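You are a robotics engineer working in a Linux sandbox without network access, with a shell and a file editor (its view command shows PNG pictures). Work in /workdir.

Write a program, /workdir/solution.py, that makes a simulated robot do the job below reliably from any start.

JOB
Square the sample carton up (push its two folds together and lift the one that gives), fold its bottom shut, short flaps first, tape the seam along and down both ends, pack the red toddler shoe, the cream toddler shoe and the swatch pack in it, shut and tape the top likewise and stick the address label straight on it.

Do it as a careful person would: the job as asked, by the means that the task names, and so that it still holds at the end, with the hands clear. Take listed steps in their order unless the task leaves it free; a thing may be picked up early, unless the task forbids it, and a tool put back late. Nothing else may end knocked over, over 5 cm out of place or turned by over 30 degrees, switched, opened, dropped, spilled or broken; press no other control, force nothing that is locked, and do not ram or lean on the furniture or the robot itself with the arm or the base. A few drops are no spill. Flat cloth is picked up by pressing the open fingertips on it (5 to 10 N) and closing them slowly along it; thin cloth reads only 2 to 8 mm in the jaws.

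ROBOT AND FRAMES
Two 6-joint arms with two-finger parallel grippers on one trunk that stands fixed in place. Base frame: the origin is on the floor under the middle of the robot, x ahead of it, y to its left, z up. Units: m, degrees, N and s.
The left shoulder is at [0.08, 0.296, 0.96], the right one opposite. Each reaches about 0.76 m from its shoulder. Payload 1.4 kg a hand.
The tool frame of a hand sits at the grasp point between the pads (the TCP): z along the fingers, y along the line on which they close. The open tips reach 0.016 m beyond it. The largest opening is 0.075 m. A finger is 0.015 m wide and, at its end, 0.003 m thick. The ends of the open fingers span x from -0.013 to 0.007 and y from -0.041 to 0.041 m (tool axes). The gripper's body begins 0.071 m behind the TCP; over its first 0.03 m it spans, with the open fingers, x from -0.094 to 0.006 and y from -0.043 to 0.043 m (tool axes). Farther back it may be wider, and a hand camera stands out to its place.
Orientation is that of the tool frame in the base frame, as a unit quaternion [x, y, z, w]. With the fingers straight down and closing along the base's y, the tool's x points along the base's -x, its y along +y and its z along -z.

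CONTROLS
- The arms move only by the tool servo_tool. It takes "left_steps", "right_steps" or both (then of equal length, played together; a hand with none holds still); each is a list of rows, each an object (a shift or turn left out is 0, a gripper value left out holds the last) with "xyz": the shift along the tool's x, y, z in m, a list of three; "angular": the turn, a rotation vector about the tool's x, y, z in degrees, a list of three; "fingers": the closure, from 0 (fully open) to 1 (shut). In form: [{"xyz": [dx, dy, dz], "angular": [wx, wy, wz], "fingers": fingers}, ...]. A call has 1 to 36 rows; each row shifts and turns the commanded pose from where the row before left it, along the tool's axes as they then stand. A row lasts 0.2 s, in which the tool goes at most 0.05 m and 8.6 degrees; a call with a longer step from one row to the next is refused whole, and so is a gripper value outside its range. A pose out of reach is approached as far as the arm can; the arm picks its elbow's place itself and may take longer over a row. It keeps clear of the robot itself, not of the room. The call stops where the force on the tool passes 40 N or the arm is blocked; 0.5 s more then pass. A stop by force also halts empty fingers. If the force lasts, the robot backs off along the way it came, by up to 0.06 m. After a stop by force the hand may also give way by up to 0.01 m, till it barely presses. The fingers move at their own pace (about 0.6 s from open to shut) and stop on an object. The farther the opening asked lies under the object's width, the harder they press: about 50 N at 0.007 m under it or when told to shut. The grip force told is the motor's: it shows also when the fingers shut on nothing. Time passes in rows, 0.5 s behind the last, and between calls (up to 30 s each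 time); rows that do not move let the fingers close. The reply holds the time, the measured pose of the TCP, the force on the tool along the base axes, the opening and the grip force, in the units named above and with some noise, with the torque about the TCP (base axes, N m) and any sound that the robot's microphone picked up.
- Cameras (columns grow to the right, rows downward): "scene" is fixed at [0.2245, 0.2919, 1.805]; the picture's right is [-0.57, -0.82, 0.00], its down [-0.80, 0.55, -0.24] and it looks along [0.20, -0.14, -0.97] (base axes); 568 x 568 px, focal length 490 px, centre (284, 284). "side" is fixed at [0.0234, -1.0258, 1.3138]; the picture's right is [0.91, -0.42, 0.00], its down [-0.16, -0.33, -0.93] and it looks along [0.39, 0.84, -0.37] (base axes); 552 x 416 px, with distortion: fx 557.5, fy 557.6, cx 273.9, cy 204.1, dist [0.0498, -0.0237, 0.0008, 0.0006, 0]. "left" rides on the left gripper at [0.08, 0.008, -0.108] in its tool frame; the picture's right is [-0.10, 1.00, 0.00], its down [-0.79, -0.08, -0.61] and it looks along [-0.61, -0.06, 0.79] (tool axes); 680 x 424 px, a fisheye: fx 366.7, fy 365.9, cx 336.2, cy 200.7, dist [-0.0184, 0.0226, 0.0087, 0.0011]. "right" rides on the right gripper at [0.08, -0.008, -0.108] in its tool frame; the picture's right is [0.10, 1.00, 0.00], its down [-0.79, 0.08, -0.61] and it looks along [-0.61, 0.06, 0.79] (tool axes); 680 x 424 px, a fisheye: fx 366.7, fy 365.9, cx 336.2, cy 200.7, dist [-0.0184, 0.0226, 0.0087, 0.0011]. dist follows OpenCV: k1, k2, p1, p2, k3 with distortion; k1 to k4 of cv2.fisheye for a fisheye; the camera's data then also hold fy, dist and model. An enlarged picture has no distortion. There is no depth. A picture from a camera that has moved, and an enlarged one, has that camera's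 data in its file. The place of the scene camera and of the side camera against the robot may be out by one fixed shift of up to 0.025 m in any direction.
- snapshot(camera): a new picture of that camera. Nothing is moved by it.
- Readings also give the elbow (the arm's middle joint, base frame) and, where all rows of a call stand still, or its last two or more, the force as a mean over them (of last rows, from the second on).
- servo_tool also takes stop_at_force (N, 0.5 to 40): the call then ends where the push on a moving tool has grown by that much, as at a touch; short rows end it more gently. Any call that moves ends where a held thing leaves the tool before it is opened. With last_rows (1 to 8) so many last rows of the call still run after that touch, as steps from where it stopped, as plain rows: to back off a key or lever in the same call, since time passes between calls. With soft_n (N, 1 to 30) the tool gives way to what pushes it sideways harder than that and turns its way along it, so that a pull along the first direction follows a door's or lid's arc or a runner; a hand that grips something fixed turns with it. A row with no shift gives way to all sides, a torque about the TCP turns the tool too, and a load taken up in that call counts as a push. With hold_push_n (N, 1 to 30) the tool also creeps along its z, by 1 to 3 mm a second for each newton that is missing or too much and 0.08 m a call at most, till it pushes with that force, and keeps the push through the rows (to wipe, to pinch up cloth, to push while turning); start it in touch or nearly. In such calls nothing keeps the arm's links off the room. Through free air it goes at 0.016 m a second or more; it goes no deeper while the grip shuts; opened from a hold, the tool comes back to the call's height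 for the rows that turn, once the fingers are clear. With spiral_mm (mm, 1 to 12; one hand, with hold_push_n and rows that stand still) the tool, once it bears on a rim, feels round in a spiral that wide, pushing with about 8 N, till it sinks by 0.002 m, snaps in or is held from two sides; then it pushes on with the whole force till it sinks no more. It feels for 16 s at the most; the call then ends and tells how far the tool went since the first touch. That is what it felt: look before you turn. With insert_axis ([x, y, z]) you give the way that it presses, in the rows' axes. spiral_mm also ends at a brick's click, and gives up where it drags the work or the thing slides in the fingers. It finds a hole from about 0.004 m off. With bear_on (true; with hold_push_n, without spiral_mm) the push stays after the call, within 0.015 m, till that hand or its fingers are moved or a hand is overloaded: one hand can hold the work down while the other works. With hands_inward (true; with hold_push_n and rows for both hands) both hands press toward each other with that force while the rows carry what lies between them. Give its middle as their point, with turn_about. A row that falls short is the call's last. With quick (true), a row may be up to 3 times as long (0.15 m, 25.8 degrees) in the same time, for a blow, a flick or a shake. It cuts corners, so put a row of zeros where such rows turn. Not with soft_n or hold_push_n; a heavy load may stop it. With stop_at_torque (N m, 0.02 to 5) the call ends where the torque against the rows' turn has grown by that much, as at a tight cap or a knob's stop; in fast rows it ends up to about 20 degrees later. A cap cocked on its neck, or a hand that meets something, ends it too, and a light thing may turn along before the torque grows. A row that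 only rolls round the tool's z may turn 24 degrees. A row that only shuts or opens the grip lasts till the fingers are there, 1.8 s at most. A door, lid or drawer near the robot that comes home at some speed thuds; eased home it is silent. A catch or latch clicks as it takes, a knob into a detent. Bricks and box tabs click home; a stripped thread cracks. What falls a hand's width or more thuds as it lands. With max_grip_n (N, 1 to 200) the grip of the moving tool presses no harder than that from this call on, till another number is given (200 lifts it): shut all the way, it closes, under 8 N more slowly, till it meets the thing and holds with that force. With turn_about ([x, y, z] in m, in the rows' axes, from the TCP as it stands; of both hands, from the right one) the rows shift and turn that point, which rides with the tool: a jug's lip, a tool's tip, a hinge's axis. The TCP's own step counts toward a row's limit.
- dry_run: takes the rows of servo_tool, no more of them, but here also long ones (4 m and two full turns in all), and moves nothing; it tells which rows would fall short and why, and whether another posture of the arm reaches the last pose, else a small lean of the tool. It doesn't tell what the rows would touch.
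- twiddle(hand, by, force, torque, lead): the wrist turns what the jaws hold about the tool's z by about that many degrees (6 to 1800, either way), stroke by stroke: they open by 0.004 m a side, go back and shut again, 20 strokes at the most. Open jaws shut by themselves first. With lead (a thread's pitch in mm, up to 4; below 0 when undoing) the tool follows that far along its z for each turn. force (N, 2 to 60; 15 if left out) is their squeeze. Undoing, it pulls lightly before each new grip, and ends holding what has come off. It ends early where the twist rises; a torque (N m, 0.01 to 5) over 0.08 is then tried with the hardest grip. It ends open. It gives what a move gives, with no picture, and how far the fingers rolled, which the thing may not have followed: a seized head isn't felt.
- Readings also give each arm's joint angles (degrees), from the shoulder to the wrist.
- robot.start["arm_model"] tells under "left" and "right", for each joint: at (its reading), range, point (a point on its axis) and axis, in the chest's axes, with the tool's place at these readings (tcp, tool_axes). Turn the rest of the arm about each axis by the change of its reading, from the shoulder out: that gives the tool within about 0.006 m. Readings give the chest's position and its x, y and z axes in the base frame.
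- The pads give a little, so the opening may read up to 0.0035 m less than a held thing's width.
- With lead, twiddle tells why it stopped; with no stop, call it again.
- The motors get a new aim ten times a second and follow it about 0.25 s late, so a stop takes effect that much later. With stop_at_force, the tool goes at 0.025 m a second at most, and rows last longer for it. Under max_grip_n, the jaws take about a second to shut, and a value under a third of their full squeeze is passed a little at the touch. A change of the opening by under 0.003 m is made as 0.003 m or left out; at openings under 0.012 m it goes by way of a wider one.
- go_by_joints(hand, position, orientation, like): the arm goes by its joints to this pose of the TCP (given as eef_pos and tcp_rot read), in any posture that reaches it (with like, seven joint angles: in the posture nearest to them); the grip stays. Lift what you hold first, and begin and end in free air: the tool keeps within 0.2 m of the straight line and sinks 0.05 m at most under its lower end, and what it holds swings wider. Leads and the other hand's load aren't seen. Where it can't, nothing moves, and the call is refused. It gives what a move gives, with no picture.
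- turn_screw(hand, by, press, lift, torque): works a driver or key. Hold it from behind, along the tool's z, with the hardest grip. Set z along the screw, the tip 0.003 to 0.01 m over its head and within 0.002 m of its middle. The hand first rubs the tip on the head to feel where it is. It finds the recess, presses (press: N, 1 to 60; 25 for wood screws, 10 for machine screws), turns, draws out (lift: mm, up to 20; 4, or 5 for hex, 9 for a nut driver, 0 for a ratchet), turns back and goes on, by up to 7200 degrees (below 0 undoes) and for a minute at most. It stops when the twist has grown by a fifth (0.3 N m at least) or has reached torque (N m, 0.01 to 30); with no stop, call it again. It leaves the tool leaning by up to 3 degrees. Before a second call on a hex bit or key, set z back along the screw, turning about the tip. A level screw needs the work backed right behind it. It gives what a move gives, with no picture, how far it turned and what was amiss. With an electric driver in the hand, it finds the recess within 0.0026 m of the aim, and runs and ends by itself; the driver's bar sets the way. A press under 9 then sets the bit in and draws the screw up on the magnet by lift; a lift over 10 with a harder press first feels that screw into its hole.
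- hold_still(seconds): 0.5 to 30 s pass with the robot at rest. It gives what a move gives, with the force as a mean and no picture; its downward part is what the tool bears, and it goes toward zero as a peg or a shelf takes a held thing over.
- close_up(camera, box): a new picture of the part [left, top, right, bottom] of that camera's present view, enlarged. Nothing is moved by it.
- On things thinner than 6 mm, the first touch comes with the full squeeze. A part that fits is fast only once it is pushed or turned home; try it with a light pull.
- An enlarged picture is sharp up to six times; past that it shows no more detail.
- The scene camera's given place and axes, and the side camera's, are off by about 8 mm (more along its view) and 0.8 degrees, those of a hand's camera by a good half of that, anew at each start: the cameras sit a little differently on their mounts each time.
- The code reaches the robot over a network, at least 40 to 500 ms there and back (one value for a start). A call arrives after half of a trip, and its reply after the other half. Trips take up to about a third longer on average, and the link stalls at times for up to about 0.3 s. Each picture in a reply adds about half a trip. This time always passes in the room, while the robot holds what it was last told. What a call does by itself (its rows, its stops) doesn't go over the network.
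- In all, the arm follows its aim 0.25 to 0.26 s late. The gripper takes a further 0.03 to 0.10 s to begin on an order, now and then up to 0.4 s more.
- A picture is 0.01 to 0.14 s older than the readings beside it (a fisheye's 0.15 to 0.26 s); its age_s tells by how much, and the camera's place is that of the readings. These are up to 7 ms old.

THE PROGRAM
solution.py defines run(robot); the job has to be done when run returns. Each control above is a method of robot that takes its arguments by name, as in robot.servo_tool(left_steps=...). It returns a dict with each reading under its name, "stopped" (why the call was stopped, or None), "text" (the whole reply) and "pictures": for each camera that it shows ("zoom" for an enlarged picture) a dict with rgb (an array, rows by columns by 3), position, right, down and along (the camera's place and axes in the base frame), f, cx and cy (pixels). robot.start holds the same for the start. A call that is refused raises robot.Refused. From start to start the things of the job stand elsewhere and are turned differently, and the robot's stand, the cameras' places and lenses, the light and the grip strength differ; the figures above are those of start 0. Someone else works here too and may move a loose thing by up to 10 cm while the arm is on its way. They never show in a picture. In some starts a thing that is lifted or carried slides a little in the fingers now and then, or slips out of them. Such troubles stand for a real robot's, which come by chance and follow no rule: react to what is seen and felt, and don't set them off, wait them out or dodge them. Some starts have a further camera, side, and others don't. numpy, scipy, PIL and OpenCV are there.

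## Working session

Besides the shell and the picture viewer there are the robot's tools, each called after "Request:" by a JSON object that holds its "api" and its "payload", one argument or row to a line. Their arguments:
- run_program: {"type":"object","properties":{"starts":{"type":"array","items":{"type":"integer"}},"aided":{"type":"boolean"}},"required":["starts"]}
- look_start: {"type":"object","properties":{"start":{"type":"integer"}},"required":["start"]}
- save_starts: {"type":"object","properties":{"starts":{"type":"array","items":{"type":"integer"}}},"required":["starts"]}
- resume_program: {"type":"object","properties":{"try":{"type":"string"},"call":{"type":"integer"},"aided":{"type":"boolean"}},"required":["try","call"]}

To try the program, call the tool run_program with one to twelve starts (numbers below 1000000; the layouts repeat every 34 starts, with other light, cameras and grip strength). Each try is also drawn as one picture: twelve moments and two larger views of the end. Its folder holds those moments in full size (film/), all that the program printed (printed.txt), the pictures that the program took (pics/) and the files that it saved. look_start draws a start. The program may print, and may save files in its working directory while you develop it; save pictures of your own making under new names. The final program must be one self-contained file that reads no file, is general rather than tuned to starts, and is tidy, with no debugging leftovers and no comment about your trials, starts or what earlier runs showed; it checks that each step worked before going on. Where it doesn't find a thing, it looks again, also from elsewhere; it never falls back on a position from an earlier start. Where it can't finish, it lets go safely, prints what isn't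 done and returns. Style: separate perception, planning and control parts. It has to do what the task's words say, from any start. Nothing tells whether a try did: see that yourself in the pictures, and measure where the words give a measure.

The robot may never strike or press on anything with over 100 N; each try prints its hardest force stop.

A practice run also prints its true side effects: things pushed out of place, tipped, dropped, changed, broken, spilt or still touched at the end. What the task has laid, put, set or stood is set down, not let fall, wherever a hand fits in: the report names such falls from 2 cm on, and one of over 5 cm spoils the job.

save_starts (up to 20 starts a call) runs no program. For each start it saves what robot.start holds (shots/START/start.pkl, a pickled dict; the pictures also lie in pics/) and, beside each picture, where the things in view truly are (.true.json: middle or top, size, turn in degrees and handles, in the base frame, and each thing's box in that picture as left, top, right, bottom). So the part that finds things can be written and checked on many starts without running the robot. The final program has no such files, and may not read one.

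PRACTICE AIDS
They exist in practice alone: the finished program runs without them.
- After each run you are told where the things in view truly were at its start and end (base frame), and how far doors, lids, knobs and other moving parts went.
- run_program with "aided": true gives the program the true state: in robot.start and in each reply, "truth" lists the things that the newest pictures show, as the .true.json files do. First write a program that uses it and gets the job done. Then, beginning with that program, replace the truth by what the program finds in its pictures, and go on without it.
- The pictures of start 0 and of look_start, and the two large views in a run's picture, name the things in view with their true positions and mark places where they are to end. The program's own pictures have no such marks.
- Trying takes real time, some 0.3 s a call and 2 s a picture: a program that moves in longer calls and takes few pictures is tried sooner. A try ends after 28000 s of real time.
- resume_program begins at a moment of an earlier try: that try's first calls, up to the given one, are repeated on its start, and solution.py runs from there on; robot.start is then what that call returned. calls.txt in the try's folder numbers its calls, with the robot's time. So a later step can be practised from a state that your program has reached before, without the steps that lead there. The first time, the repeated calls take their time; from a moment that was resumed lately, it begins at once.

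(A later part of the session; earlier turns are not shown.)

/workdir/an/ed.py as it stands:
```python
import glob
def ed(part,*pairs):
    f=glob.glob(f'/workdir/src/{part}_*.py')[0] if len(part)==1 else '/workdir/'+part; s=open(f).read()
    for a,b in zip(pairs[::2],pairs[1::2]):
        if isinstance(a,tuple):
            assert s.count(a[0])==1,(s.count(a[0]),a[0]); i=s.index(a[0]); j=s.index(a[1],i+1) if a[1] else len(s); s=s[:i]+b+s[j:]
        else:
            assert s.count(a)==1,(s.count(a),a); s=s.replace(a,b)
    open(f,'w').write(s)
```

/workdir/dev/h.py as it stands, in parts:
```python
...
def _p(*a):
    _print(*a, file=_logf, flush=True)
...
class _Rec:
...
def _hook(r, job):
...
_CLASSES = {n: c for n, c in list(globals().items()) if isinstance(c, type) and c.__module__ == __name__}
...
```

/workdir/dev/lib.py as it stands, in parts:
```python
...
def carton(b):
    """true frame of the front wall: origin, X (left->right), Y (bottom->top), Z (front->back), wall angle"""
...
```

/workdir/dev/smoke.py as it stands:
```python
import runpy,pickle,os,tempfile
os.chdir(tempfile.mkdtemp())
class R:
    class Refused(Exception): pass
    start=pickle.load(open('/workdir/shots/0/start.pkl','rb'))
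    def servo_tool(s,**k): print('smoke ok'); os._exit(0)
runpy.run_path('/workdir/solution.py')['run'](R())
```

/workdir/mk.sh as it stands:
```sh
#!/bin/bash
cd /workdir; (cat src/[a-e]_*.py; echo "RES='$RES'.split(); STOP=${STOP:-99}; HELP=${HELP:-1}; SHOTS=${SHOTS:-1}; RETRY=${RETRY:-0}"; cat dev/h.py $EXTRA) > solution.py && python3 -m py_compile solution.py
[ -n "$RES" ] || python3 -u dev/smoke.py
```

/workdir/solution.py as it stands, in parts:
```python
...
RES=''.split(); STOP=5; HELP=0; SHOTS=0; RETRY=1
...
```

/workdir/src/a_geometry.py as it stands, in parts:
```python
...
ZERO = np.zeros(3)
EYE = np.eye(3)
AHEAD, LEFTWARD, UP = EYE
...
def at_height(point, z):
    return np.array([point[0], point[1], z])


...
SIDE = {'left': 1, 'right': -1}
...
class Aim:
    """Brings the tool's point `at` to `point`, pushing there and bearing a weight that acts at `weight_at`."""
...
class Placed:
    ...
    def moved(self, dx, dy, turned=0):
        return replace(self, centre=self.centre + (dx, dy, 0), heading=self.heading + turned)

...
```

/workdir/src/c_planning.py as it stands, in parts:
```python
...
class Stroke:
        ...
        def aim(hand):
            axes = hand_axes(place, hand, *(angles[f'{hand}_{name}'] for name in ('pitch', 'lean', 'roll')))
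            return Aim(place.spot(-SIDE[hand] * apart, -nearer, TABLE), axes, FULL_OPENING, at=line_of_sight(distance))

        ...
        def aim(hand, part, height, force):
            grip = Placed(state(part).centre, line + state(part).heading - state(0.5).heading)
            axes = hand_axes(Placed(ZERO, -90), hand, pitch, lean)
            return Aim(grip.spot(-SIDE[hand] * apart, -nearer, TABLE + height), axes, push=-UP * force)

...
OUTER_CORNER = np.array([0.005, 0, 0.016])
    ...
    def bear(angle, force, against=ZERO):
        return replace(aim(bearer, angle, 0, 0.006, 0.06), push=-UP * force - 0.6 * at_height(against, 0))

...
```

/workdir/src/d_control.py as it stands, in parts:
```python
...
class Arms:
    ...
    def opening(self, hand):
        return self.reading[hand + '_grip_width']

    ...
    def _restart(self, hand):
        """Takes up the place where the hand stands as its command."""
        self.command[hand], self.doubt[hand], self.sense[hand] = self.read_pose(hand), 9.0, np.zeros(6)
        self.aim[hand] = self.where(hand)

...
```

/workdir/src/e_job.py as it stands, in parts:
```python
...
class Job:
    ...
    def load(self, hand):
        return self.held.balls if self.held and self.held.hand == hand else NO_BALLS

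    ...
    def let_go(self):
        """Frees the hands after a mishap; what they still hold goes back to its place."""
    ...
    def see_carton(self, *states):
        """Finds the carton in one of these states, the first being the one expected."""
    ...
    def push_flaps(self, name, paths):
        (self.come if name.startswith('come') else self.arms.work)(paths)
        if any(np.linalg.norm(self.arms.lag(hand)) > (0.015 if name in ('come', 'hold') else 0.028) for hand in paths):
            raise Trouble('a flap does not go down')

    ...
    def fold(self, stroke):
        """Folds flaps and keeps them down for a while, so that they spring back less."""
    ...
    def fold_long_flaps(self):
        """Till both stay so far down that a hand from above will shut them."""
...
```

Request:
{"api": "run_program", "payload": {
  "starts": [198,200,202,204,208,213,215,195],
  "aided": true
}}

```text
start 198: the program ran to its end; ended at 547 s after 200 calls; force stops 0; side effects: none; picture: runs/104_start198/film.png
truly, at the start (base frame, m): sample carton middle [0.499, 0.077, 0.742], turned -84.0 degrees; toddler shoe middle [0.365, 0.424, 0.762], turned -171.0 degrees; sample carton inside top [0.454, 0.072, 0.828], turned -84.0 degrees; toddler shoe middle [0.415, 0.541, 0.763], turned -136.0 degrees; swatch pack middle [0.571, 0.497, 0.752], turned -94.0 degrees; address label middle [0.352, -0.316, 0.815], turned -72.0 degrees; label feeder middle [0.377, -0.308, 0.777], turned -72.0 degrees; red tape gun middle [0.439, 0.264, 0.769], turned 16.0 degrees; sample carton left bottom flap middle [0.405, 0.102, 0.749], turned to 0.0 degrees (shut 90.0, open 0.0); sample carton right bottom flap middle [0.432, -0.137, 0.745], turned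 to -0.0 degrees (shut 90.0, open 0.0); sample carton back bottom flap middle [0.424, -0.103, 0.752], turned to 0.0 degrees (shut 90.0, open 0.0); sample carton front bottom flap middle [0.405, 0.066, 0.742], turned to 0.0 degrees (shut 90.0, open 0.0); sample carton left wall middle [0.495, 0.112, 0.749], turned to 2.0 degrees (shut 90.0, open 0.0); cream jar middle [0.353, -0.706, 0.763], turned -86.0 degrees; sample carton back wall middle [0.518, -0.092, 0.752], turned to 178.0 degrees (shut 90.0, open 0.0); sample carton left top flap middle [0.584, 0.122, 0.749], turned to 0.0 degrees (shut 90.0, open 0.0)
truly, at the end (base frame, m): sample carton middle [0.48, -0.036, 0.876], turned -113.0 degrees; toddler shoe middle [0.365, 0.424, 0.762], turned -171.0 degrees; toddler shoe middle [0.415, 0.541, 0.763], turned -136.0 degrees; swatch pack middle [0.571, 0.497, 0.752], turned -94.0 degrees; address label middle [0.352, -0.316, 0.815], turned -72.0 degrees; label feeder middle [0.377, -0.308, 0.777], turned -72.0 degrees; cream jar middle [0.353, -0.706, 0.763], turned -86.0 degrees; red tape gun middle [0.439, 0.265, 0.769], turned 16.0 degrees; cream jar middle [0.359, -0.786, 0.763], turned -86.0 degrees; buffing brush middle [0.432, -0.736, 0.761], turned -82.0 degrees
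truly, parts that move: sample carton left bottom flap turns from 90 (shut) to 0 (open) degrees: 0 at the start, 0 to 155.2 on the way, 94.5 at the end; sample carton right bottom flap turns from 90 (shut) to 0 (open) degrees: -0 at the start, -0 to 163.7 on the way, 99.8 at the end; sample carton back bottom flap turns from 90 (shut) to 0 (open) degrees: 0 at the start, -7.2 to 90.8 on the way, 53.6 at the end; sample carton front bottom flap turns from 90 (shut) to 0 (open) degrees: 0 at the start, 0 to 90.4 on the way, 53.4 at the end; sample carton left wall turns from 90 (shut) to 0 (open) degrees: 2 at the start, 2 to 135 on the way, 87.7 at the end; sample carton back wall turns from 90 (shut) to 0 (open) degrees: 178 at the start, 45 to 178 on the way, 92.3 at the end; sample carton left top flap turns from 90 (shut) to 0 (open) degrees: 0 at the start, 0 to 0 on the way, -0 at the end; sample carton front top flap turns from 90 (shut) to 0 (open) degrees: 0 at the start, -10.2 to 1.4 on the way, 0.5 at the end
Trying again: a flap does not go down.
Trying again: a flap does not go down.
Trying again: a flap does not go down.
Trying again: a flap does not go down.
Trying again: a flap does not go down.
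Trying again: a flap does not go down.
Trying again: a flap does not go down.
done 546.6

start 200: the program ran to its end; ended at 312 s after 96 calls; force stops 0; side effects: none; picture: runs/104_start200/film.png
truly, at the start (base frame, m): sample carton middle [0.451, -0.054, 0.742], turned -100.0 degrees; toddler shoe middle [0.351, 0.468, 0.762], turned 89.0 degrees; sample carton inside top [0.407, -0.047, 0.828], turned -100.0 degrees; toddler shoe middle [0.613, 0.461, 0.763], turned -174.0 degrees; swatch pack middle [0.645, 0.339, 0.752], turned 78.0 degrees; address label middle [0.349, -0.441, 0.815], turned -104.0 degrees; label feeder middle [0.374, -0.447, 0.777], turned -104.0 degrees; red tape gun middle [0.485, 0.17, 0.769], turned 7.0 degrees; sample carton right bottom flap middle [0.326, -0.24, 0.745], turned to -0.0 degrees (shut 90.0, open 0.0); sample carton right wall middle [0.415, -0.256, 0.745], turned to 2.0 degrees (shut 90.0, open 0.0); sample carton left bottom flap middle [0.368, -0.004, 0.749], turned to 0.0 degrees (shut 90.0, open 0.0); sample carton back bottom flap middle [0.329, -0.205, 0.752], turned to 0.0 degrees (shut 90.0, open 0.0); sample carton back wall middle [0.421, -0.222, 0.752], turned to 178.0 degrees (shut 90.0, open 0.0); sample carton front bottom flap middle [0.358, -0.038, 0.742], turned to 0.0 degrees (shut 90.0, open 0.0); sample carton left wall middle [0.457, -0.02, 0.749], turned to 2.0 degrees (shut 90.0, open 0.0); sample carton back top flap middle [0.514, -0.238, 0.752], turned to 0.0 degrees (shut 90.0, open 0.0)
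truly, at the end (base frame, m): sample carton middle [0.314, -0.083, 0.876], turned -113.0 degrees; toddler shoe middle [0.351, 0.468, 0.762], turned 89.0 degrees; sample carton inside top [0.394, -0.118, 0.921], turned -113.0 degrees; toddler shoe middle [0.613, 0.461, 0.763], turned -174.0 degrees; swatch pack middle [0.645, 0.339, 0.752], turned 78.0 degrees; address label middle [0.349, -0.441, 0.815], turned -104.0 degrees; label feeder middle [0.374, -0.447, 0.777], turned -104.0 degrees; sample carton right wall middle [0.347, -0.228, 0.876], turned to 91.5 degrees (shut 90.0, open 0.0); sample carton right bottom flap middle [0.362, -0.188, 0.914], turned to 103.0 degrees (shut 90.0, open 0.0); sample carton right top flap middle [0.347, -0.227, 0.787], turned to 0.0 degrees (shut 90.0, open 0.0); sample carton front bottom flap middle [0.346, -0.097, 0.953], turned to 53.6 degrees (shut 90.0, open 0.0); cream jar middle [0.342, -0.806, 0.763], turned -89.0 degrees; sample carton back bottom flap middle [0.444, -0.134, 0.953], turned to 53.6 degrees (shut 90.0, open 0.0)
truly, parts that move: sample carton right bottom flap turns from 90 (shut) to 0 (open) degrees: -0 at the start, -0 to 168.2 on the way, 103 at the end; sample carton right wall turns from 90 (shut) to 0 (open) degrees: 2 at the start, 2 to 135 on the way, 91.5 at the end; sample carton left bottom flap turns from 90 (shut) to 0 (open) degrees: 0 at the start, 0 to 160 on the way, 97.8 at the end; sample carton back bottom flap turns from 90 (shut) to 0 (open) degrees: 0 at the start, -4.8 to 90.6 on the way, 53.6 at the end; sample carton back wall turns from 90 (shut) to 0 (open) degrees: 178 at the start, 45 to 178 on the way, 88.5 at the end; sample carton front bottom flap turns from 90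 (shut) to 0 (open) degrees: 0 at the start, 0 to 90.7 on the way, 53.6 at the end; sample carton left wall turns from 90 (shut) to 0 (open) degrees: 2 at the start, 2 to 135 on the way, 91.5 at the end; sample carton back top flap turns from 90 (shut) to 0 (open) degrees: 0 at the start, 0 to 3.3 on the way, 1.3 at the end
done 310.5

start 202: the program ran to its end; ended at 274 s after 97 calls; force stops 0; side effects: none; picture: runs/104_start202/film.png
truly, at the start (base frame, m): toddler shoe middle [0.463, 0.355, 0.762], turned 17.0 degrees; sample carton inside top [0.389, -0.027, 0.828], turned -66.0 degrees; toddler shoe middle [0.309, 0.363, 0.763], turned -65.0 degrees; swatch pack middle [0.423, 0.454, 0.752], turned -6.0 degrees; address label middle [0.488, -0.436, 0.815], turned -47.0 degrees; label feeder middle [0.507, -0.418, 0.777], turned -47.0 degrees; sample carton right bottom flap middle [0.43, -0.233, 0.745], turned to -0.0 degrees (shut 90.0, open 0.0); sample carton back bottom flap middle [0.412, -0.202, 0.752], turned to 0.0 degrees (shut 90.0, open 0.0); sample carton back wall middle [0.498, -0.164, 0.752], turned to 178.0 degrees (shut 90.0, open 0.0); red tape gun middle [0.455, 0.186, 0.769], turned 15.0 degrees
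truly, at the end (base frame, m): sample carton middle [0.307, -0.102, 0.876], turned -82.0 degrees; toddler shoe middle [0.463, 0.355, 0.762], turned 17.0 degrees; sample carton inside top [0.393, -0.091, 0.921], turned -82.0 degrees; toddler shoe middle [0.309, 0.363, 0.763], turned -65.0 degrees; swatch pack middle [0.423, 0.454, 0.752], turned -6.0 degrees; address label middle [0.488, -0.436, 0.815], turned -47.0 degrees; sample carton right wall middle [0.41, -0.215, 0.876], turned to 87.7 degrees (shut 90.0, open 0.0); sample carton right bottom flap middle [0.405, -0.173, 0.917], turned to 99.0 degrees (shut 90.0, open 0.0); label feeder middle [0.507, -0.418, 0.777], turned -47.0 degrees; sample carton right top flap middle [0.409, -0.215, 0.787], turned to -0.0 degrees (shut 90.0, open 0.0); sample carton front bottom flap middle [0.341, -0.098, 0.953], turned to 53.4 degrees (shut 90.0, open 0.0); cream jar middle [0.394, -0.797, 0.763], turned -85.0 degrees
truly, parts that move: sample carton right bottom flap turns from 90 (shut) to 0 (open) degrees: -0 at the start, -0 to 161.9 on the way, 99 at the end; sample carton back bottom flap turns from 90 (shut) to 0 (open) degrees: 0 at the start, -3.1 to 90.5 on the way, 53.5 at the end; sample carton back wall turns from 90 (shut) to 0 (open) degrees: 178 at the start, 45 to 178 on the way, 92.3 at the end; sample carton left bottom flap turns from 90 (shut) to 0 (open) degrees: 0 at the start, 0 to 154.1 on the way, 94 at the end; sample carton left wall turns from 90 (shut) to 0 (open) degrees: 2 at the start, 2 to 135 on the way, 87.7 at the end; sample carton front bottom flap turns from 90 (shut) to 0 (open) degrees: 0 at the start, 0 to 90.4 on the way, 53.4 at the end; sample carton left top flap turns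 from 90 (shut) to 0 (open) degrees: 0 at the start, 0 to 0.7 on the way, 0.7 at the end; sample carton front top flap turns from 90 (shut) to 0 (open) degrees: 0 at the start, -0.2 to 1.5 on the way, 1.5 at the end
done 274.0

start 204: the program ran to its end; ended at 295 s after 106 calls; force stops 0; side effects: none; picture: runs/104_start204/film.png
truly, at the start (base frame, m): sample carton middle [0.499, 0.073, 0.742], turned -84.0 degrees; toddler shoe middle [0.398, 0.37, 0.762], turned 8.0 degrees; sample carton inside top [0.455, 0.069, 0.828], turned -84.0 degrees; toddler shoe middle [0.404, 0.509, 0.763], turned 98.0 degrees; swatch pack middle [0.49, 0.474, 0.752], turned -108.0 degrees; address label middle [0.504, -0.318, 0.815], turned -84.0 degrees; sample carton back bottom flap middle [0.423, -0.105, 0.752], turned to 0.0 degrees (shut 90.0, open 0.0); sample carton front bottom flap middle [0.406, 0.064, 0.742], turned to 0.0 degrees (shut 90.0, open 0.0); sample carton right bottom flap middle [0.43, -0.14, 0.745], turned to -0.0 degrees (shut 90.0, open 0.0); red tape gun middle [0.494, 0.263, 0.769], turned 16.0 degrees; sample carton left bottom flap middle [0.406, 0.099, 0.749], turned to 0.0 degrees (shut 90.0, open 0.0); sample carton back wall middle [0.516, -0.096, 0.752], turned to 178.0 degrees (shut 90.0, open 0.0); sample carton right wall middle [0.52, -0.131, 0.745], turned to 2.0 degrees (shut 90.0, open 0.0); sample carton left wall middle [0.495, 0.108, 0.749], turned to 2.0 degrees (shut 90.0, open 0.0); sample carton back top flap middle [0.61, -0.086, 0.752], turned to 0.0 degrees (shut 90.0, open 0.0); sample carton left top flap middle [0.585, 0.117, 0.749], turned to 0.0 degrees (shut 90.0, open 0.0)
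truly, at the end (base frame, m): sample carton middle [0.321, -0.082, 0.876], turned -79.0 degrees; toddler shoe middle [0.398, 0.37, 0.762], turned 8.0 degrees; sample carton inside top [0.406, -0.066, 0.921], turned -79.0 degrees; toddler shoe middle [0.404, 0.509, 0.763], turned 98.0 degrees; swatch pack middle [0.49, 0.474, 0.752], turned -108.0 degrees; address label middle [0.504, -0.318, 0.815], turned -84.0 degrees; cream jar middle [0.448, -0.721, 0.763], turned -84.0 degrees; sample carton right wall middle [0.43, -0.189, 0.876], turned to 87.8 degrees (shut 90.0, open 0.0)
truly, parts that move: sample carton back bottom flap turns from 90 (shut) to 0 (open) degrees: 0 at the start, -3.5 to 90.5 on the way, 53.5 at the end; sample carton front bottom flap turns from 90 (shut) to 0 (open) degrees: 0 at the start, 0 to 90.4 on the way, 53.4 at the end; sample carton right bottom flap turns from 90 (shut) to 0 (open) degrees: -0 at the start, -0 to 164.9 on the way, 100.8 at the end; sample carton left bottom flap turns from 90 (shut) to 0 (open) degrees: 0 at the start, 0 to 153.8 on the way, 93.7 at the end; sample carton back wall turns from 90 (shut) to 0 (open) degrees: 178 at the start, 45 to 178 on the way, 92.2 at the end; sample carton right wall turns from 90 (shut) to 0 (open) degrees: 2 at the start, 2 to 135 on the way, 87.8 at the end; sample carton left wall turns from 90 (shut) to 0 (open) degrees: 2 at the start, 2 to 135 on the way, 87.8 at the end; sample carton back top flap turns from 90 (shut) to 0 (open) degrees: 0 at the start, -0.5 to 1.1 on the way, -0.5 at the end
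done 294.4

start 208: the program ran to its end; ended at 324 s after 115 calls; force stops 0; side effects: none; picture: runs/104_start208/film.png
truly, at the start (base frame, m): toddler shoe middle [0.532, 0.359, 0.762], turned -160.0 degrees; sample carton inside top [0.463, 0.017, 0.828], turned -83.0 degrees; toddler shoe middle [0.543, 0.508, 0.763], turned 174.0 degrees; swatch pack middle [0.674, 0.367, 0.752], turned -167.0 degrees; address label middle [0.589, -0.348, 0.815], turned -106.0 degrees; sample carton front bottom flap middle [0.414, 0.011, 0.742], turned to 0.0 degrees (shut 90.0, open 0.0); sample carton left bottom flap middle [0.413, 0.046, 0.749], turned to 0.0 degrees (shut 90.0, open 0.0); sample carton back bottom flap middle [0.435, -0.158, 0.752], turned to 0.0 degrees (shut 90.0, open 0.0); sample carton right bottom flap middle [0.443, -0.192, 0.745], turned to -0.0 degrees (shut 90.0, open 0.0); sample carton left wall middle [0.503, 0.057, 0.749], turned to 2.0 degrees (shut 90.0, open 0.0); sample carton back wall middle [0.528, -0.146, 0.752], turned to 178.0 degrees (shut 90.0, open 0.0); sample carton right wall middle [0.533, -0.181, 0.745], turned to 2.0 degrees (shut 90.0, open 0.0); sample carton left top flap middle [0.592, 0.068, 0.749], turned to 0.0 degrees (shut 90.0, open 0.0); sample carton front top flap middle [0.6, 0.034, 0.742], turned to 0.0 degrees (shut 90.0, open 0.0); sample carton back top flap middle [0.621, -0.135, 0.752], turned to 0.0 degrees (shut 90.0, open 0.0)
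truly, at the end (base frame, m): sample carton middle [0.396, -0.03, 0.876], turned -111.0 degrees; toddler shoe middle [0.532, 0.359, 0.762], turned -160.0 degrees; sample carton inside top [0.477, -0.061, 0.921], turned -111.0 degrees; toddler shoe middle [0.543, 0.508, 0.763], turned 174.0 degrees; swatch pack middle [0.674, 0.367, 0.752], turned -167.0 degrees; address label middle [0.589, -0.348, 0.815], turned -106.0 degrees; sample carton right wall middle [0.433, -0.174, 0.876], turned to 90.4 degrees (shut 90.0, open 0.0); cream jar middle [0.403, -0.76, 0.763], turned -92.0 degrees
truly, parts that move: sample carton front bottom flap turns from 90 (shut) to 0 (open) degrees: 0 at the start, 0 to 90.7 on the way, 53.7 at the end; sample carton left bottom flap turns from 90 (shut) to 0 (open) degrees: 0 at the start, 0 to 151.6 on the way, 92.4 at the end; sample carton back bottom flap turns from 90 (shut) to 0 (open) degrees: 0 at the start, -6.3 to 90.6 on the way, 53.6 at the end; sample carton right bottom flap turns from 90 (shut) to 0 (open) degrees: -0 at the start, -0 to 162.6 on the way, 99.2 at the end; sample carton left wall turns from 90 (shut) to 0 (open) degrees: 2 at the start, 2 to 135 on the way, 90.4 at the end; sample carton back wall turns from 90 (shut) to 0 (open) degrees: 178 at the start, 45 to 178 on the way, 89.6 at the end; sample carton right wall turns from 90 (shut) to 0 (open) degrees: 2 at the start, 2 to 135 on the way, 90.4 at the end; sample carton left top flap turns from 90 (shut) to 0 (open) degrees: 0 at the start, 0 to 0 on the way, -0 at the end
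done 323.8

start 213: the program ran to its end; ended at 277 s after 98 calls; force stops 0; side effects: none; picture: runs/104_start213/film.png
truly, at the start (base frame, m): toddler shoe middle [0.387, 0.256, 0.762], turned -6.0 degrees; sample carton inside top [0.429, -0.037, 0.828], turned -111.0 degrees; toddler shoe middle [0.562, 0.297, 0.763], turned -11.0 degrees; swatch pack middle [0.367, 0.369, 0.752], turned -173.0 degrees; address label middle [0.35, -0.445, 0.815], turned -98.0 degrees; label feeder middle [0.376, -0.448, 0.777], turned -98.0 degrees; sample carton right wall middle [0.397, -0.244, 0.745], turned to 2.0 degrees (shut 90.0, open 0.0); sample carton right bottom flap middle [0.313, -0.212, 0.745], turned to -0.0 degrees (shut 90.0, open 0.0); sample carton back wall middle [0.41, -0.211, 0.752], turned to 178.0 degrees (shut 90.0, open 0.0); sample carton back bottom flap middle [0.322, -0.178, 0.752], turned to 0.0 degrees (shut 90.0, open 0.0); sample carton right top flap middle [0.481, -0.276, 0.745], turned to -0.0 degrees (shut 90.0, open 0.0); sample carton back top flap middle [0.497, -0.245, 0.752], turned to 0.0 degrees (shut 90.0, open 0.0)
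truly, at the end (base frame, m): sample carton middle [0.307, -0.109, 0.876], turned -106.0 degrees; toddler shoe middle [0.387, 0.256, 0.762], turned -6.0 degrees; sample carton inside top [0.39, -0.134, 0.921], turned -106.0 degrees; toddler shoe middle [0.562, 0.297, 0.763], turned -11.0 degrees; swatch pack middle [0.367, 0.369, 0.752], turned -173.0 degrees; address label middle [0.35, -0.445, 0.815], turned -98.0 degrees; label feeder middle [0.376, -0.448, 0.777], turned -98.0 degrees; sample carton right wall middle [0.355, -0.254, 0.876], turned to 87.7 degrees (shut 90.0, open 0.0); sample carton right bottom flap middle [0.368, -0.213, 0.919], turned to 95.2 degrees (shut 90.0, open 0.0); sample carton right top flap middle [0.354, -0.254, 0.787], turned to 0.0 degrees (shut 90.0, open 0.0); sample carton front bottom flap middle [0.34, -0.119, 0.953], turned to 53.5 degrees (shut 90.0, open 0.0); sample carton back bottom flap middle [0.438, -0.155, 0.953], turned to 53.5 degrees (shut 90.0, open 0.0); sample carton back wall middle [0.471, -0.165, 0.876], turned to 92.3 degrees (shut 90.0, open 0.0); cream jar middle [0.284, -0.837, 0.763], turned -92.0 degrees
truly, parts that move: sample carton right wall turns from 90 (shut) to 0 (open) degrees: 2 at the start, 2 to 135 on the way, 87.7 at the end; sample carton right bottom flap turns from 90 (shut) to 0 (open) degrees: -0 at the start, -0 to 155.9 on the way, 95.2 at the end; sample carton back wall turns from 90 (shut) to 0 (open) degrees: 178 at the start, 45 to 178 on the way, 92.3 at the end; sample carton back bottom flap turns from 90 (shut) to 0 (open) degrees: 0 at the start, -3.4 to 90.4 on the way, 53.5 at the end; sample carton right top flap turns from 90 (shut) to 0 (open) degrees: -0 at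 the start, -0 to -0 on the way, 0 at the end; sample carton back top flap turns from 90 (shut) to 0 (open) degrees: 0 at the start, -0.2 to 1.5 on the way, 0.3 at the end; sample carton left bottom flap turns from 90 (shut) to 0 (open) degrees: 0 at the start, 0 to 164.7 on the way, 100.7 at the end; sample carton front bottom flap turns from 90 (shut) to 0 (open) degrees: 0 at the start, 0 to 90.5 on the way, 53.5 at the end
done 276.1

start 215: the program ran to its end; ended at 321 s after 107 calls; force stops 0; side effects: none; picture: runs/104_start215/film.png
truly, at the start (base frame, m): toddler shoe middle [0.376, 0.325, 0.762], turned -4.0 degrees; sample carton inside top [0.426, -0.021, 0.828], turned -99.0 degrees; toddler shoe middle [0.399, 0.449, 0.763], turned 105.0 degrees; swatch pack middle [0.597, 0.436, 0.752], turned 135.0 degrees; address label middle [0.497, -0.405, 0.815], turned -115.0 degrees; red tape gun middle [0.468, 0.16, 0.769], turned 14.0 degrees; label feeder middle [0.521, -0.416, 0.777], turned -115.0 degrees; sample carton left bottom flap middle [0.387, 0.02, 0.749], turned to 0.0 degrees (shut 90.0, open 0.0); sample carton right bottom flap middle [0.35, -0.217, 0.745], turned to -0.0 degrees (shut 90.0, open 0.0); sample carton right wall middle [0.439, -0.231, 0.745], turned to 2.0 degrees (shut 90.0, open 0.0); sample carton back bottom flap middle [0.352, -0.182, 0.752], turned to 0.0 degrees (shut 90.0, open 0.0); sample carton front bottom flap middle [0.378, -0.014, 0.742], turned to 0.0 degrees (shut 90.0, open 0.0); sample carton left wall middle [0.476, 0.006, 0.749], turned to 2.0 degrees (shut 90.0, open 0.0); sample carton back wall middle [0.444, -0.196, 0.752], turned to 178.0 degrees (shut 90.0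, open 0.0); sample carton back top flap middle [0.537, -0.21, 0.752], turned to 0.0 degrees (shut 90.0, open 0.0); sample carton left top flap middle [0.565, -0.007, 0.749], turned to 0.0 degrees (shut 90.0, open 0.0)
truly, at the end (base frame, m): sample carton middle [0.308, -0.108, 0.876], turned -87.0 degrees; toddler shoe middle [0.376, 0.325, 0.762], turned -4.0 degrees; sample carton inside top [0.395, -0.104, 0.921], turned -87.0 degrees; toddler shoe middle [0.399, 0.449, 0.763], turned 105.0 degrees; swatch pack middle [0.597, 0.436, 0.752], turned 135.0 degrees; address label middle [0.497, -0.405, 0.815], turned -115.0 degrees; sample carton right wall middle [0.401, -0.227, 0.876], turned to 88.9 degrees (shut 90.0, open 0.0); sample carton right bottom flap middle [0.399, -0.185, 0.915], turned to 100.3 degrees (shut 90.0, open 0.0); sample carton right top flap middle [0.4, -0.227, 0.787], turned to 0.0 degrees (shut 90.0, open 0.0); label feeder middle [0.521, -0.416, 0.777], turned -115.0 degrees; sample carton front bottom flap middle [0.343, -0.106, 0.953], turned to 53.5 degrees (shut 90.0, open 0.0); cream jar middle [0.301, -0.808, 0.763], turned -92.0 degrees
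truly, parts that move: sample carton left bottom flap turns from 90 (shut) to 0 (open) degrees: 0 at the start, 0 to 153.8 on the way, 93.9 at the end; sample carton right bottom flap turns from 90 (shut) to 0 (open) degrees: -0 at the start, -0 to 164.1 on the way, 100.3 at the end; sample carton right wall turns from 90 (shut) to 0 (open) degrees: 2 at the start, 2 to 135 on the way, 88.9 at the end; sample carton back bottom flap turns from 90 (shut) to 0 (open) degrees: 0 at the start, -5.9 to 90.7 on the way, 53.7 at the end; sample carton front bottom flap turns from 90 (shut) to 0 (open) degrees: 0 at the start, 0 to 90.5 on the way, 53.5 at the end; sample carton left wall turns from 90 (shut) to 0 (open) degrees: 2 at the start, 2 to 135 on the way, 88.9 at the end; sample carton back wall turns from 90 (shut) to 0 (open) degrees: 178 at the start, 45 to 178 on the way, 91.1 at the end; sample carton back top flap turns from 90 (shut) to 0 (open) degrees: 0 at the start, 0 to 3.3 on the way, 0.5 at the end
done 320.1

start 195: the program ran to its end; ended at 358 s after 121 calls; force stops 0; side effects: none; picture: runs/104_start195/film.png
truly, at the start (base frame, m): sample carton middle [0.463, -0.128, 0.742], turned -79.0 degrees; toddler shoe middle [0.397, 0.223, 0.762], turned 5.0 degrees; sample carton inside top [0.419, -0.136, 0.828], turned -79.0 degrees; toddler shoe middle [0.372, 0.372, 0.763], turned 76.0 degrees; swatch pack middle [0.566, 0.239, 0.752], turned -36.0 degrees; address label middle [0.495, -0.483, 0.815], turned -76.0 degrees; sample carton right bottom flap middle [0.414, -0.346, 0.745], turned to -0.0 degrees (shut 90.0, open 0.0); sample carton back bottom flap middle [0.403, -0.313, 0.752], turned to 0.0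 degrees (shut 90.0, open 0.0); label feeder middle [0.52, -0.477, 0.777], turned -76.0 degrees; sample carton back wall middle [0.495, -0.295, 0.752], turned to 178.0 degrees (shut 90.0, open 0.0); sample carton front bottom flap middle [0.371, -0.146, 0.742], turned to 0.0 degrees (shut 90.0, open 0.0); sample carton left bottom flap middle [0.368, -0.111, 0.749], turned to 0.0 degrees (shut 90.0, open 0.0)
truly, at the end (base frame, m): sample carton middle [0.284, -0.125, 0.876], turned -94.0 degrees; toddler shoe middle [0.397, 0.223, 0.762], turned 5.0 degrees; sample carton inside top [0.371, -0.131, 0.921], turned -94.0 degrees; toddler shoe middle [0.372, 0.372, 0.763], turned 76.0 degrees; swatch pack middle [0.566, 0.239, 0.752], turned -36.0 degrees; address label middle [0.495, -0.483, 0.815], turned -76.0 degrees; sample carton right wall middle [0.362, -0.256, 0.876], turned to 87.7 degrees (shut 90.0, open 0.0); sample carton right bottom flap middle [0.366, -0.214, 0.917], turned to 97.9 degrees (shut 90.0, open 0.0); sample carton right top flap middle [0.362, -0.256, 0.787], turned to 0.0 degrees (shut 90.0, open 0.0); sample carton front bottom flap middle [0.319, -0.128, 0.953], turned to 53.4 degrees (shut 90.0, open 0.0); label feeder middle [0.52, -0.477, 0.777], turned -76.0 degrees; sample carton back bottom flap middle [0.422, -0.142, 0.953], turned to 53.5 degrees (shut 90.0, open 0.0); sample carton front top flap middle [0.285, -0.125, 0.783], turned to 0.8 degrees (shut 90.0, open 0.0)
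truly, parts that move: sample carton right bottom flap turns from 90 (shut) to 0 (open) degrees: -0 at the start, -0 to 160.2 on the way, 97.9 at the end; sample carton back bottom flap turns from 90 (shut) to 0 (open) degrees: 0 at the start, -8.8 to 90.5 on the way, 53.5 at the end; sample carton back wall turns from 90 (shut) to 0 (open) degrees: 178 at the start, 45 to 178 on the way, 92.3 at the end; sample carton front bottom flap turns from 90 (shut) to 0 (open) degrees: 0 at the start, 0 to 90.4 on the way, 53.4 at the end; sample carton left bottom flap turns from 90 (shut) to 0 (open) degrees: 0 at the start, 0 to 158.6 on the way, 97 at the end; sample carton left wall turns from 90 (shut) to 0 (open) degrees: 2 at the start, 2 to 135 on the way, 87.7 at the end; sample carton left top flap turns from 90 (shut) to 0 (open) degrees: 0 at the start, 0 to 0 on the way, -0 at the end; sample carton front top flap turns from 90 (shut) to 0 (open) degrees: 0 at the start, -3.1 to 1.4 on the way, 0.8 at the end
done 356.9
```

```bash
cd /workdir && cat > lf.sh <<'E'
#!/bin/bash
# lf.sh RUN STEP
for d in /workdir/runs/$1_start*; do echo "## ${d##*start}"; sed -n "/^=== $2 /,/^=== $(($2+1)) /p" $d/trace.txt | grep -v "pic \|settle\|follow\|===\|EASE\|GO \|SEE\|come\.\|travel" | sed 's/push_flaps.fold.//; s/^ *[0-9]* *[0-9]*s //; s/  */ /g; s/ t-89//' | cut -c1-120; done
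E
chmod +x lf.sh; ./lf.sh 104 4
```

```text
## 195
 PLAN strain 0.23
PRESS r[1 2 0]f18 l[2 1 2] c[371 -135 876] h-93 w87 b:97,97,1,90 t:-,0,0,0 
FOLD l[1 -1 2]f7 r[-4 2 1]f18 c[377 -136 876] h-93 w87 b:97,97,90,90 t:-,0,-3,4 
!! done 356.9
## 198
 PLAN strain 0.50
PRESS r[9 6 2]f18 l[0 0 0] c[411 -41 876] h-81 w89 b:98,100,1,90 t:-,0,0,2 
FOLD l[35 11 -1]f7 r[-15 1 6]f18 c[437 -38 874] h-81 w89 b:98,100,14,90 t:-,0,-9,17 
!! Trying again: a flap does not go down.
draw_back.let_go l[0 1 0] r[1 -1 -6] c[432 -45 876] h-83 w87 b:94,100,12,53 t:-,0,0,5 
 PLAN strain 0.00
PRESS r[-4 4 3]f18 l[1 2 -6] c[438 -45 876] h-83 w88 b:94,100,12,90 t:-,0,-2,7 
FOLD l[46 19 -5]f7 r[-20 2 5]f18 c[454 -43 874] h-83 t-88 w88 b:94,100,20,90 t:-,0,-5,17 
!! Trying again: a flap does not go down.
draw_back.let_go l[-1 1 1] r[1 -1 -1] c[458 -52 876] h-89 w87 b:94,100,15,53 t:-,1,0,6 
 PLAN strain 0.00
PRESS r[-5 6 4]f18 l[2 2 0] c[466 -54 876] h-88 w88 b:94,100,15,90 t:-,1,-3,10 
FOLD l[42 21 -12]f7 r[-18 5 6]f18 c[478 -53 874] h-88 t-88 w88 b:94,100,40,90 t:-,1,-7,17 
!! Trying again: a flap does not go down.
draw_back.let_go l[0 2 2] r[1 1 1] c[482 -57 876] h-93 w87 b:94,100,20,53 t:-,1,0,6 
 PLAN strain 0.00
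PRESS r[1 7 4]f18 l[2 4 -5] c[492 -59 876] h-92 w87 b:94,100,21,90 t:-,1,-2,10 
FOLD l[49 13 0]f7 r[-13 7 6]f18 c[506 -59 874] h-93 t-88 w88 b:94,100,23,90 t:-,1,-10,17 
!! Trying again: a flap does not go down.
draw_back.let_go l[0 -2 3] r[-1 3 -9] c[506 -65 876] h-97 w87 b:94,100,20,53 t:0,1,0,- 
 PLAN strain 0.09
PRESS r[-6 4 4]f18 l[2 6 -5] c[515 -69 876] h-95 w88 b:94,100,21,90 t:-,1,-3,10 
FOLD l[41 13 -12]f7 r[-17 4 6]f18 c[527 -70 874] h-95 t-88 w88 b:94,100,40,90 t:-,1,-8,17 
!! Trying again: a flap does not go down.
draw_back.let_go l[-2 2 3] r[-1 -1 3] c[527 -69 876] h-99 w87 b:94,100,20,53 t:-,1,0,7 
 PLAN strain 0.30
PRESS r[-3 6 4]f18 l[2 3 -2] c[536 -72 876] h-98 w87 b:94,100,21,90 t:-,1,-3,10 
FOLD l[43 14 -12]f7 r[-18 8 7]f18 c[549 -75 874] h-99 t-88 w88 b:94,100,38,90 t:-,1,-10,17 
!! Trying again: a flap does not go down.
draw_back.let_go l[-1 2 -2] r[-2 0 2] c[551 -70 876] h-108 w87 b:94,100,20,53 t:-,1,0,7 
 PLAN strain 0.31
PRESS r[-1 7 5]f18 l[4 2 -7] c[557 -74 876] h-108 w87 b:94,100,21,90 t:-,1,-3,10 
FOLD l[34 4 -20]f7 r[-16 11 6]f18 c[569 -77 874] h-108 t-88 w87 b:94,100,46,90 t:-,1,-8,17 
!! Trying again: a flap does not go down.
draw_back.let_go l[-1 1 -3] r[0 1 14] c[558 -72 876] h-113 w87 b:94,99,23,53 t:-,1,0,7 
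 PLAN strain 0.14
PRESS r[-2 5 4]f18 l[4 2 -10] c[563 -75 876] h-113 w87 b:94,99,23,90 t:-,1,-3,10 
FOLD l[5 2 -3]f7 r[-7 7 5]f18 c[568 -77 875] h-113 w87 b:94,99,90,90 t:-,1,-5,13 
!! done 546.6
## 200
 PLAN strain 0.23
PRESS r[12 4 4]f18 l[2 0 1] c[395 -115 876] h-113 w91 b:98,103,1,90 t:-,0,0,1 
FOLD l[4 0 -1]f7 r[8 5 4]f18 c[397 -117 876] h-113 w91 b:98,103,90,90 t:-,0,-1,3 
!! done 310.5
## 202
 PLAN strain 0.35
PRESS r[-1 4 3]f18 l[4 2 -3] c[394 -94 876] h-82 w87 b:94,99,2,90 t:-,0,1,0 
FOLD l[-1 -1 1]f7 r[-4 4 3]f18 c[396 -94 876] h-82 w87 b:94,99,90,90 t:-,0,0,1 
!! done 274.0
## 204
 PLAN strain 0.50
PRESS r[0 4 4]f18 l[3 4 -1] c[408 -68 876] h-79 w87 b:93,100,3,90 t:-,0,0,0 
FOLD l[0 0 -1]f7 r[-1 5 3]f18 c[410 -68 876] h-79 w87 b:93,100,90,90 t:-,0,0,1 
!! done 294.4
## 208
handle.SQUEEZE l[-1 3 -6]f6 r[-1 -3 2]f6 c[479 -46 876] h-81 w89 b:92,99,0,0 t:0,-,0,1 
handle.WORK l[-3 5 -18]f7 r[0 -5 -1]f7 c[481 -60 883] h-108 t-88 w90 b:92,99,0,0 t:0,-,0,1 
 PLAN strain 0.24
PRESS r[-1 4 1]f18 l[2 0 1] c[478 -61 876] h-111 w90 b:93,99,2,90 t:0,-,0,0 
FOLD l[0 1 -1]f7 r[-4 5 1]f18 c[481 -63 876] h-110 w90 b:96,99,90,90 t:0,-,-1,2 
!! done 323.8
## 213
 PLAN strain 0.23
PRESS r[6 4 2]f18 l[2 3 -1] c[388 -137 876] h-106 w87 b:100,95,2,90 t:-,0,1,0 
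FOLD l[0 -1 0]f7 r[4 5 2]f18 c[391 -137 876] h-106 w87 b:100,95,90,90 t:-,0,0,1 
!! done 276.1
## 215
 PLAN strain 0.24
PRESS r[2 2 2]f18 l[3 1 1] c[395 -106 876] h-87 w88 b:95,100,1,90 t:0,-,0,0 
FOLD l[1 0 0]f7 r[-2 2 2]f18 c[399 -106 876] h-87 w88 b:95,100,90,90 t:0,-,-1,3 
!! done 320.1
```

```bash
cd /workdir/an && python3 - <<'E'
from ed import ed
ed('c','''    def bear(angle, force, against=ZERO):
        return replace(aim(bearer, angle, 0, 0.006, 0.06), push=-UP * force - 0.6 * at_height(against, 0))''','''    def bear(angle, force, against=ZERO):
        return replace(aim(bearer, angle, 0, 0.006, 0.067 if backed else 0.06), push=-UP * force - (0.8 if backed else 0.6) * at_height(against, 0))''',
"shutting = [aim(bearer, *key) for key in","shutting = [aim(bearer, *key, 0.006, 0.063) for key in")
E
cd ..; grep -n "^===\|draw_back" runs/104_start198/trace.txt | cut -c1-50 | head -8; ls runs/104_start198/ck*
cat > dev/x198.py <<'E'
def run(robot):
    global _logf
    _logf = open('trace.txt', 'w'); r = _Rec(robot, 0)
    class U(_pk.Unpickler):
        def persistent_load(s, i): return r if i == 'robot' else _CLASSES[i]
    first, job, _T = U(open(f'/workdir/runs/{RES[0]}/ck{RES[1]}.pkl', 'rb')).load()
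    a = job.arms; a.reading = robot.start
    for h in SIDE: a.aim[h] = Aim(ZERO, EYE, a.opening(h), at=OUTER_CORNER); a._restart(h)
    globals()['print'] = _print2; _hook(r, job); _p('=== 4 x')
    job.carton = replace(job.carton.moved(0.07, -0.015, -12), upper=(90, 20, 53)); job.let_go(); job.see_carton(job.carton)
    job.fold_long_flaps()
E
c=$(grep "^=== 4" runs/104_start198/trace.txt | sed 's/.*call \([0-9]*\).*/\1/'); echo $c; RES="104_start198 $c" STOP=5 HELP=0 SHOTS=0 RETRY=1 ./mk.sh
```

```text
1:=== 0 find the things (call 0, real 0s)
41:=== 1 square the carton up (call 32, real 52s)
62:=== 2 stand it bottom up (call 51, real 129s)
79:=== 3 fold the short bottom flaps (call 65, rea
105:=== 4 fold the long bottom flaps (call 86, rea
117: 96  270s draw_back.let_go         l[0 1 0] r[
134:109  305s draw_back.let_go         l[-1 1 1] r
153:124  342s draw_back.let_go         l[0 2 2] r[
runs/104_start198/ck0.pkl
runs/104_start198/ck32.pkl
runs/104_start198/ck51.pkl
runs/104_start198/ck65.pkl
runs/104_start198/ck86.pkl
86
```

Request:
{"api": "resume_program", "payload": {
  "try": "104_start198",
  "call": 86,
  "aided": true
}}

```text
start 198: the program ran to its end; ended at 314 s after 23 calls; force stops 0; side effects: none; picture: runs/105_start198/film.png
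truly, at the start (base frame, m): sample carton middle [0.499, 0.077, 0.742], turned -84.0 degrees; toddler shoe middle [0.365, 0.424, 0.762], turned -171.0 degrees; sample carton inside top [0.454, 0.072, 0.828], turned -84.0 degrees; toddler shoe middle [0.415, 0.541, 0.763], turned -136.0 degrees; swatch pack middle [0.571, 0.497, 0.752], turned -94.0 degrees; address label middle [0.352, -0.316, 0.815], turned -72.0 degrees; label feeder middle [0.377, -0.308, 0.777], turned -72.0 degrees; red tape gun middle [0.439, 0.264, 0.769], turned 16.0 degrees; sample carton left bottom flap middle [0.405, 0.102, 0.749], turned to 0.0 degrees (shut 90.0, open 0.0); sample carton right bottom flap middle [0.432, -0.137, 0.745], turned to -0.0 degrees (shut 90.0, open 0.0); sample carton back bottom flap middle [0.424, -0.103, 0.752], turned to 0.0 degrees (shut 90.0, open 0.0); sample carton front bottom flap middle [0.405, 0.066, 0.742], turned to 0.0 degrees (shut 90.0, open 0.0); sample carton left wall middle [0.495, 0.112, 0.749], turned to 2.0 degrees (shut 90.0, open 0.0); cream jar middle [0.353, -0.706, 0.763], turned -86.0 degrees; sample carton back wall middle [0.518, -0.092, 0.752], turned to 178.0 degrees (shut 90.0, open 0.0); sample carton left top flap middle [0.584, 0.122, 0.749], turned to 0.0 degrees (shut 90.0, open 0.0)
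truly, at the end (base frame, m): sample carton middle [0.311, -0.056, 0.876], turned -85.0 degrees; toddler shoe middle [0.365, 0.424, 0.762], turned -171.0 degrees; sample carton inside top [0.397, -0.049, 0.921], turned -85.0 degrees; toddler shoe middle [0.415, 0.541, 0.763], turned -136.0 degrees; swatch pack middle [0.571, 0.497, 0.752], turned -94.0 degrees; address label middle [0.352, -0.316, 0.815], turned -72.0 degrees; label feeder middle [0.377, -0.308, 0.777], turned -72.0 degrees; cream jar middle [0.353, -0.706, 0.763], turned -86.0 degrees; sample carton right wall middle [0.407, -0.172, 0.876], turned to 89.3 degrees (shut 90.0, open 0.0); red tape gun middle [0.439, 0.265, 0.769], turned 16.0 degrees; cream jar middle [0.359, -0.786, 0.763], turned -86.0 degrees; buffing brush middle [0.432, -0.736, 0.761], turned -82.0 degrees; sample carton right bottom flap middle [0.404, -0.129, 0.916], turned to 99.9 degrees (shut 90.0, open 0.0); sample carton right top flap middle [0.407, -0.172, 0.787], turned to -0.0 degrees (shut 90.0, open 0.0)
truly, parts that move: sample carton left bottom flap turns from 90 (shut) to 0 (open) degrees: 0 at the start, 0 to 155.2 on the way, 94.7 at the end; sample carton right bottom flap turns from 90 (shut) to 0 (open) degrees: -0 at the start, -0 to 163.7 on the way, 99.9 at the end; sample carton back bottom flap turns from 90 (shut) to 0 (open) degrees: 0 at the start, -7.2 to 90.8 on the way, 53.7 at the end; sample carton front bottom flap turns from 90 (shut) to 0 (open) degrees: 0 at the start, 0 to 90.6 on the way, 53.6 at the end; sample carton left wall turns from 90 (shut) to 0 (open) degrees: 2 at the start, 2 to 135 on the way, 89.3 at the end; sample carton back wall turns from 90 (shut) to 0 (open) degrees: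 178 at the start, 45 to 178 on the way, 90.7 at the end; sample carton left top flap turns from 90 (shut) to 0 (open) degrees: 0 at the start, 0 to 0 on the way, 0 at the end; sample carton front top flap turns from 90 (shut) to 0 (open) degrees: 0 at the start, -3.3 to 4.1 on the way, -0.7 at the end
done 313.6
```

```bash
cd /workdir && ./lf.sh 105 4; RES="104_start198 86" EXTRA=dev/x198.py STOP=5 HELP=0 SHOTS=0 RETRY=1 ./mk.sh
```

```text
## 198
handle.SQUEEZE l[-1 3 0]f7 r[3 -2 5]f7 c[401 -44 876] h-76 w88 b:94,100,0,0 t:0,-,0,- 
handle.WORK l[0 2 -1]f7 r[2 -3 0]f7 c[390 -50 879] h-83 t-88 w88 b:94,100,0,0 t:0,-,0,- 
 PLAN strain 0.25
PRESS r[-10 0 2]f18 l[3 3 -1] c[393 -51 876] h-85 w89 b:96,99,2,90 t:0,-,1,0 
FOLD l[12 3 -5]f7 r[-17 0 3]f18 c[400 -50 876] h-85 w89 b:97,99,90,90 t:0,-,-3,4 
!! done 313.6
```

Request:
{"api": "resume_program", "payload": {
  "try": "104_start198",
  "call": 124,
  "aided": true
}}

```text
start 198: the program ran to its end; ended at 442 s after 35 calls; force stops 0; side effects: none; picture: runs/106_start198/film.png
truly, at the start (base frame, m): sample carton middle [0.499, 0.077, 0.742], turned -84.0 degrees; toddler shoe middle [0.365, 0.424, 0.762], turned -171.0 degrees; sample carton inside top [0.454, 0.072, 0.828], turned -84.0 degrees; toddler shoe middle [0.415, 0.541, 0.763], turned -136.0 degrees; swatch pack middle [0.571, 0.497, 0.752], turned -94.0 degrees; address label middle [0.352, -0.316, 0.815], turned -72.0 degrees; label feeder middle [0.377, -0.308, 0.777], turned -72.0 degrees; red tape gun middle [0.439, 0.264, 0.769], turned 16.0 degrees; sample carton left bottom flap middle [0.405, 0.102, 0.749], turned to 0.0 degrees (shut 90.0, open 0.0); sample carton right bottom flap middle [0.432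, -0.137, 0.745], turned to -0.0 degrees (shut 90.0, open 0.0); sample carton back bottom flap middle [0.424, -0.103, 0.752], turned to 0.0 degrees (shut 90.0, open 0.0); sample carton front bottom flap middle [0.405, 0.066, 0.742], turned to 0.0 degrees (shut 90.0, open 0.0); sample carton left wall middle [0.495, 0.112, 0.749], turned to 2.0 degrees (shut 90.0, open 0.0); cream jar middle [0.353, -0.706, 0.763], turned -86.0 degrees; sample carton back wall middle [0.518, -0.092, 0.752], turned to 178.0 degrees (shut 90.0, open 0.0); sample carton left top flap middle [0.584, 0.122, 0.749], turned to 0.0 degrees (shut 90.0, open 0.0)
truly, at the end (base frame, m): sample carton middle [0.416, -0.047, 0.876], turned -99.0 degrees; toddler shoe middle [0.365, 0.424, 0.762], turned -171.0 degrees; sample carton inside top [0.502, -0.06, 0.921], turned -99.0 degrees; toddler shoe middle [0.415, 0.541, 0.763], turned -136.0 degrees; swatch pack middle [0.571, 0.497, 0.752], turned -94.0 degrees; address label middle [0.352, -0.316, 0.815], turned -72.0 degrees; label feeder middle [0.377, -0.308, 0.777], turned -72.0 degrees; cream jar middle [0.353, -0.706, 0.763], turned -86.0 degrees; red tape gun middle [0.439, 0.265, 0.769], turned 16.0 degrees; cream jar middle [0.359, -0.786, 0.763], turned -86.0 degrees; buffing brush middle [0.432, -0.736, 0.761], turned -82.0 degrees; sample carton right wall middle [0.482, -0.183, 0.876], turned to 88.3 degrees (shut 90.0, open 0.0)
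truly, parts that move: sample carton left bottom flap turns from 90 (shut) to 0 (open) degrees: 0 at the start, 0 to 98.2 on the way, 94.6 at the end; sample carton right bottom flap turns from 90 (shut) to 0 (open) degrees: -0 at the start, -0 to 100.1 on the way, 100 at the end; sample carton back bottom flap turns from 90 (shut) to 0 (open) degrees: 0 at the start, -0.5 to 90.8 on the way, 53.6 at the end; sample carton front bottom flap turns from 90 (shut) to 0 (open) degrees: 0 at the start, 0 to 90.4 on the way, 53.4 at the end; sample carton left wall turns from 90 (shut) to 0 (open) degrees: 2 at the start, 2 to 89.6 on the way, 88.3 at the end; sample carton back wall turns from 90 (shut) to 0 (open) degrees: 178 at the start, 90.4 to 178 on the way, 91.7 at the end; sample carton left top flap turns from 90 (shut) to 0 (open) degrees: 0 at the start, 0 to 0 on the way, -0 at the end; sample carton right wall turns from 90 (shut) to 0 (open) degrees: 88.9 at the start, 87.7 to 89.6 on the way, 88.3 at the end
Trying again: a flap does not go down.
```

```bash
cd /workdir && ./lf.sh 106 4
```

```text
## 198
draw_back.let_go l[1 -2 -13] r[-15 -2 -2] c[482 -57 876] h-93 w87 b:94,100,20,53 t:0,1,0,- 
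 PLAN strain 0.10
PRESS r[-12 4 4]f18 l[4 4 -5] c[486 -58 876] h-93 w87 b:94,100,21,90 t:-,1,-1,8 
FOLD l[43 18 -10]f7 r[-28 5 6]f18 c[501 -59 874] h-93 w88 b:94,100,50,90 t:-,1,-10,17 
!! Trying again: a flap does not go down.
draw_back.let_go l[2 2 3] r[-4 -1 8] c[500 -61 876] h-99 w87 b:94,100,24,53 t:-,1,0,6 
 PLAN strain 0.09
PRESS r[-9 3 4]f18 l[5 4 -6] c[504 -63 876] h-98 w88 b:94,100,25,90 t:-,1,0,9 
FOLD l[-1 5 -3]f7 r[-14 4 4]f18 c[509 -64 876] h-99 w88 b:94,100,90,90 t:-,1,-3,11 
```

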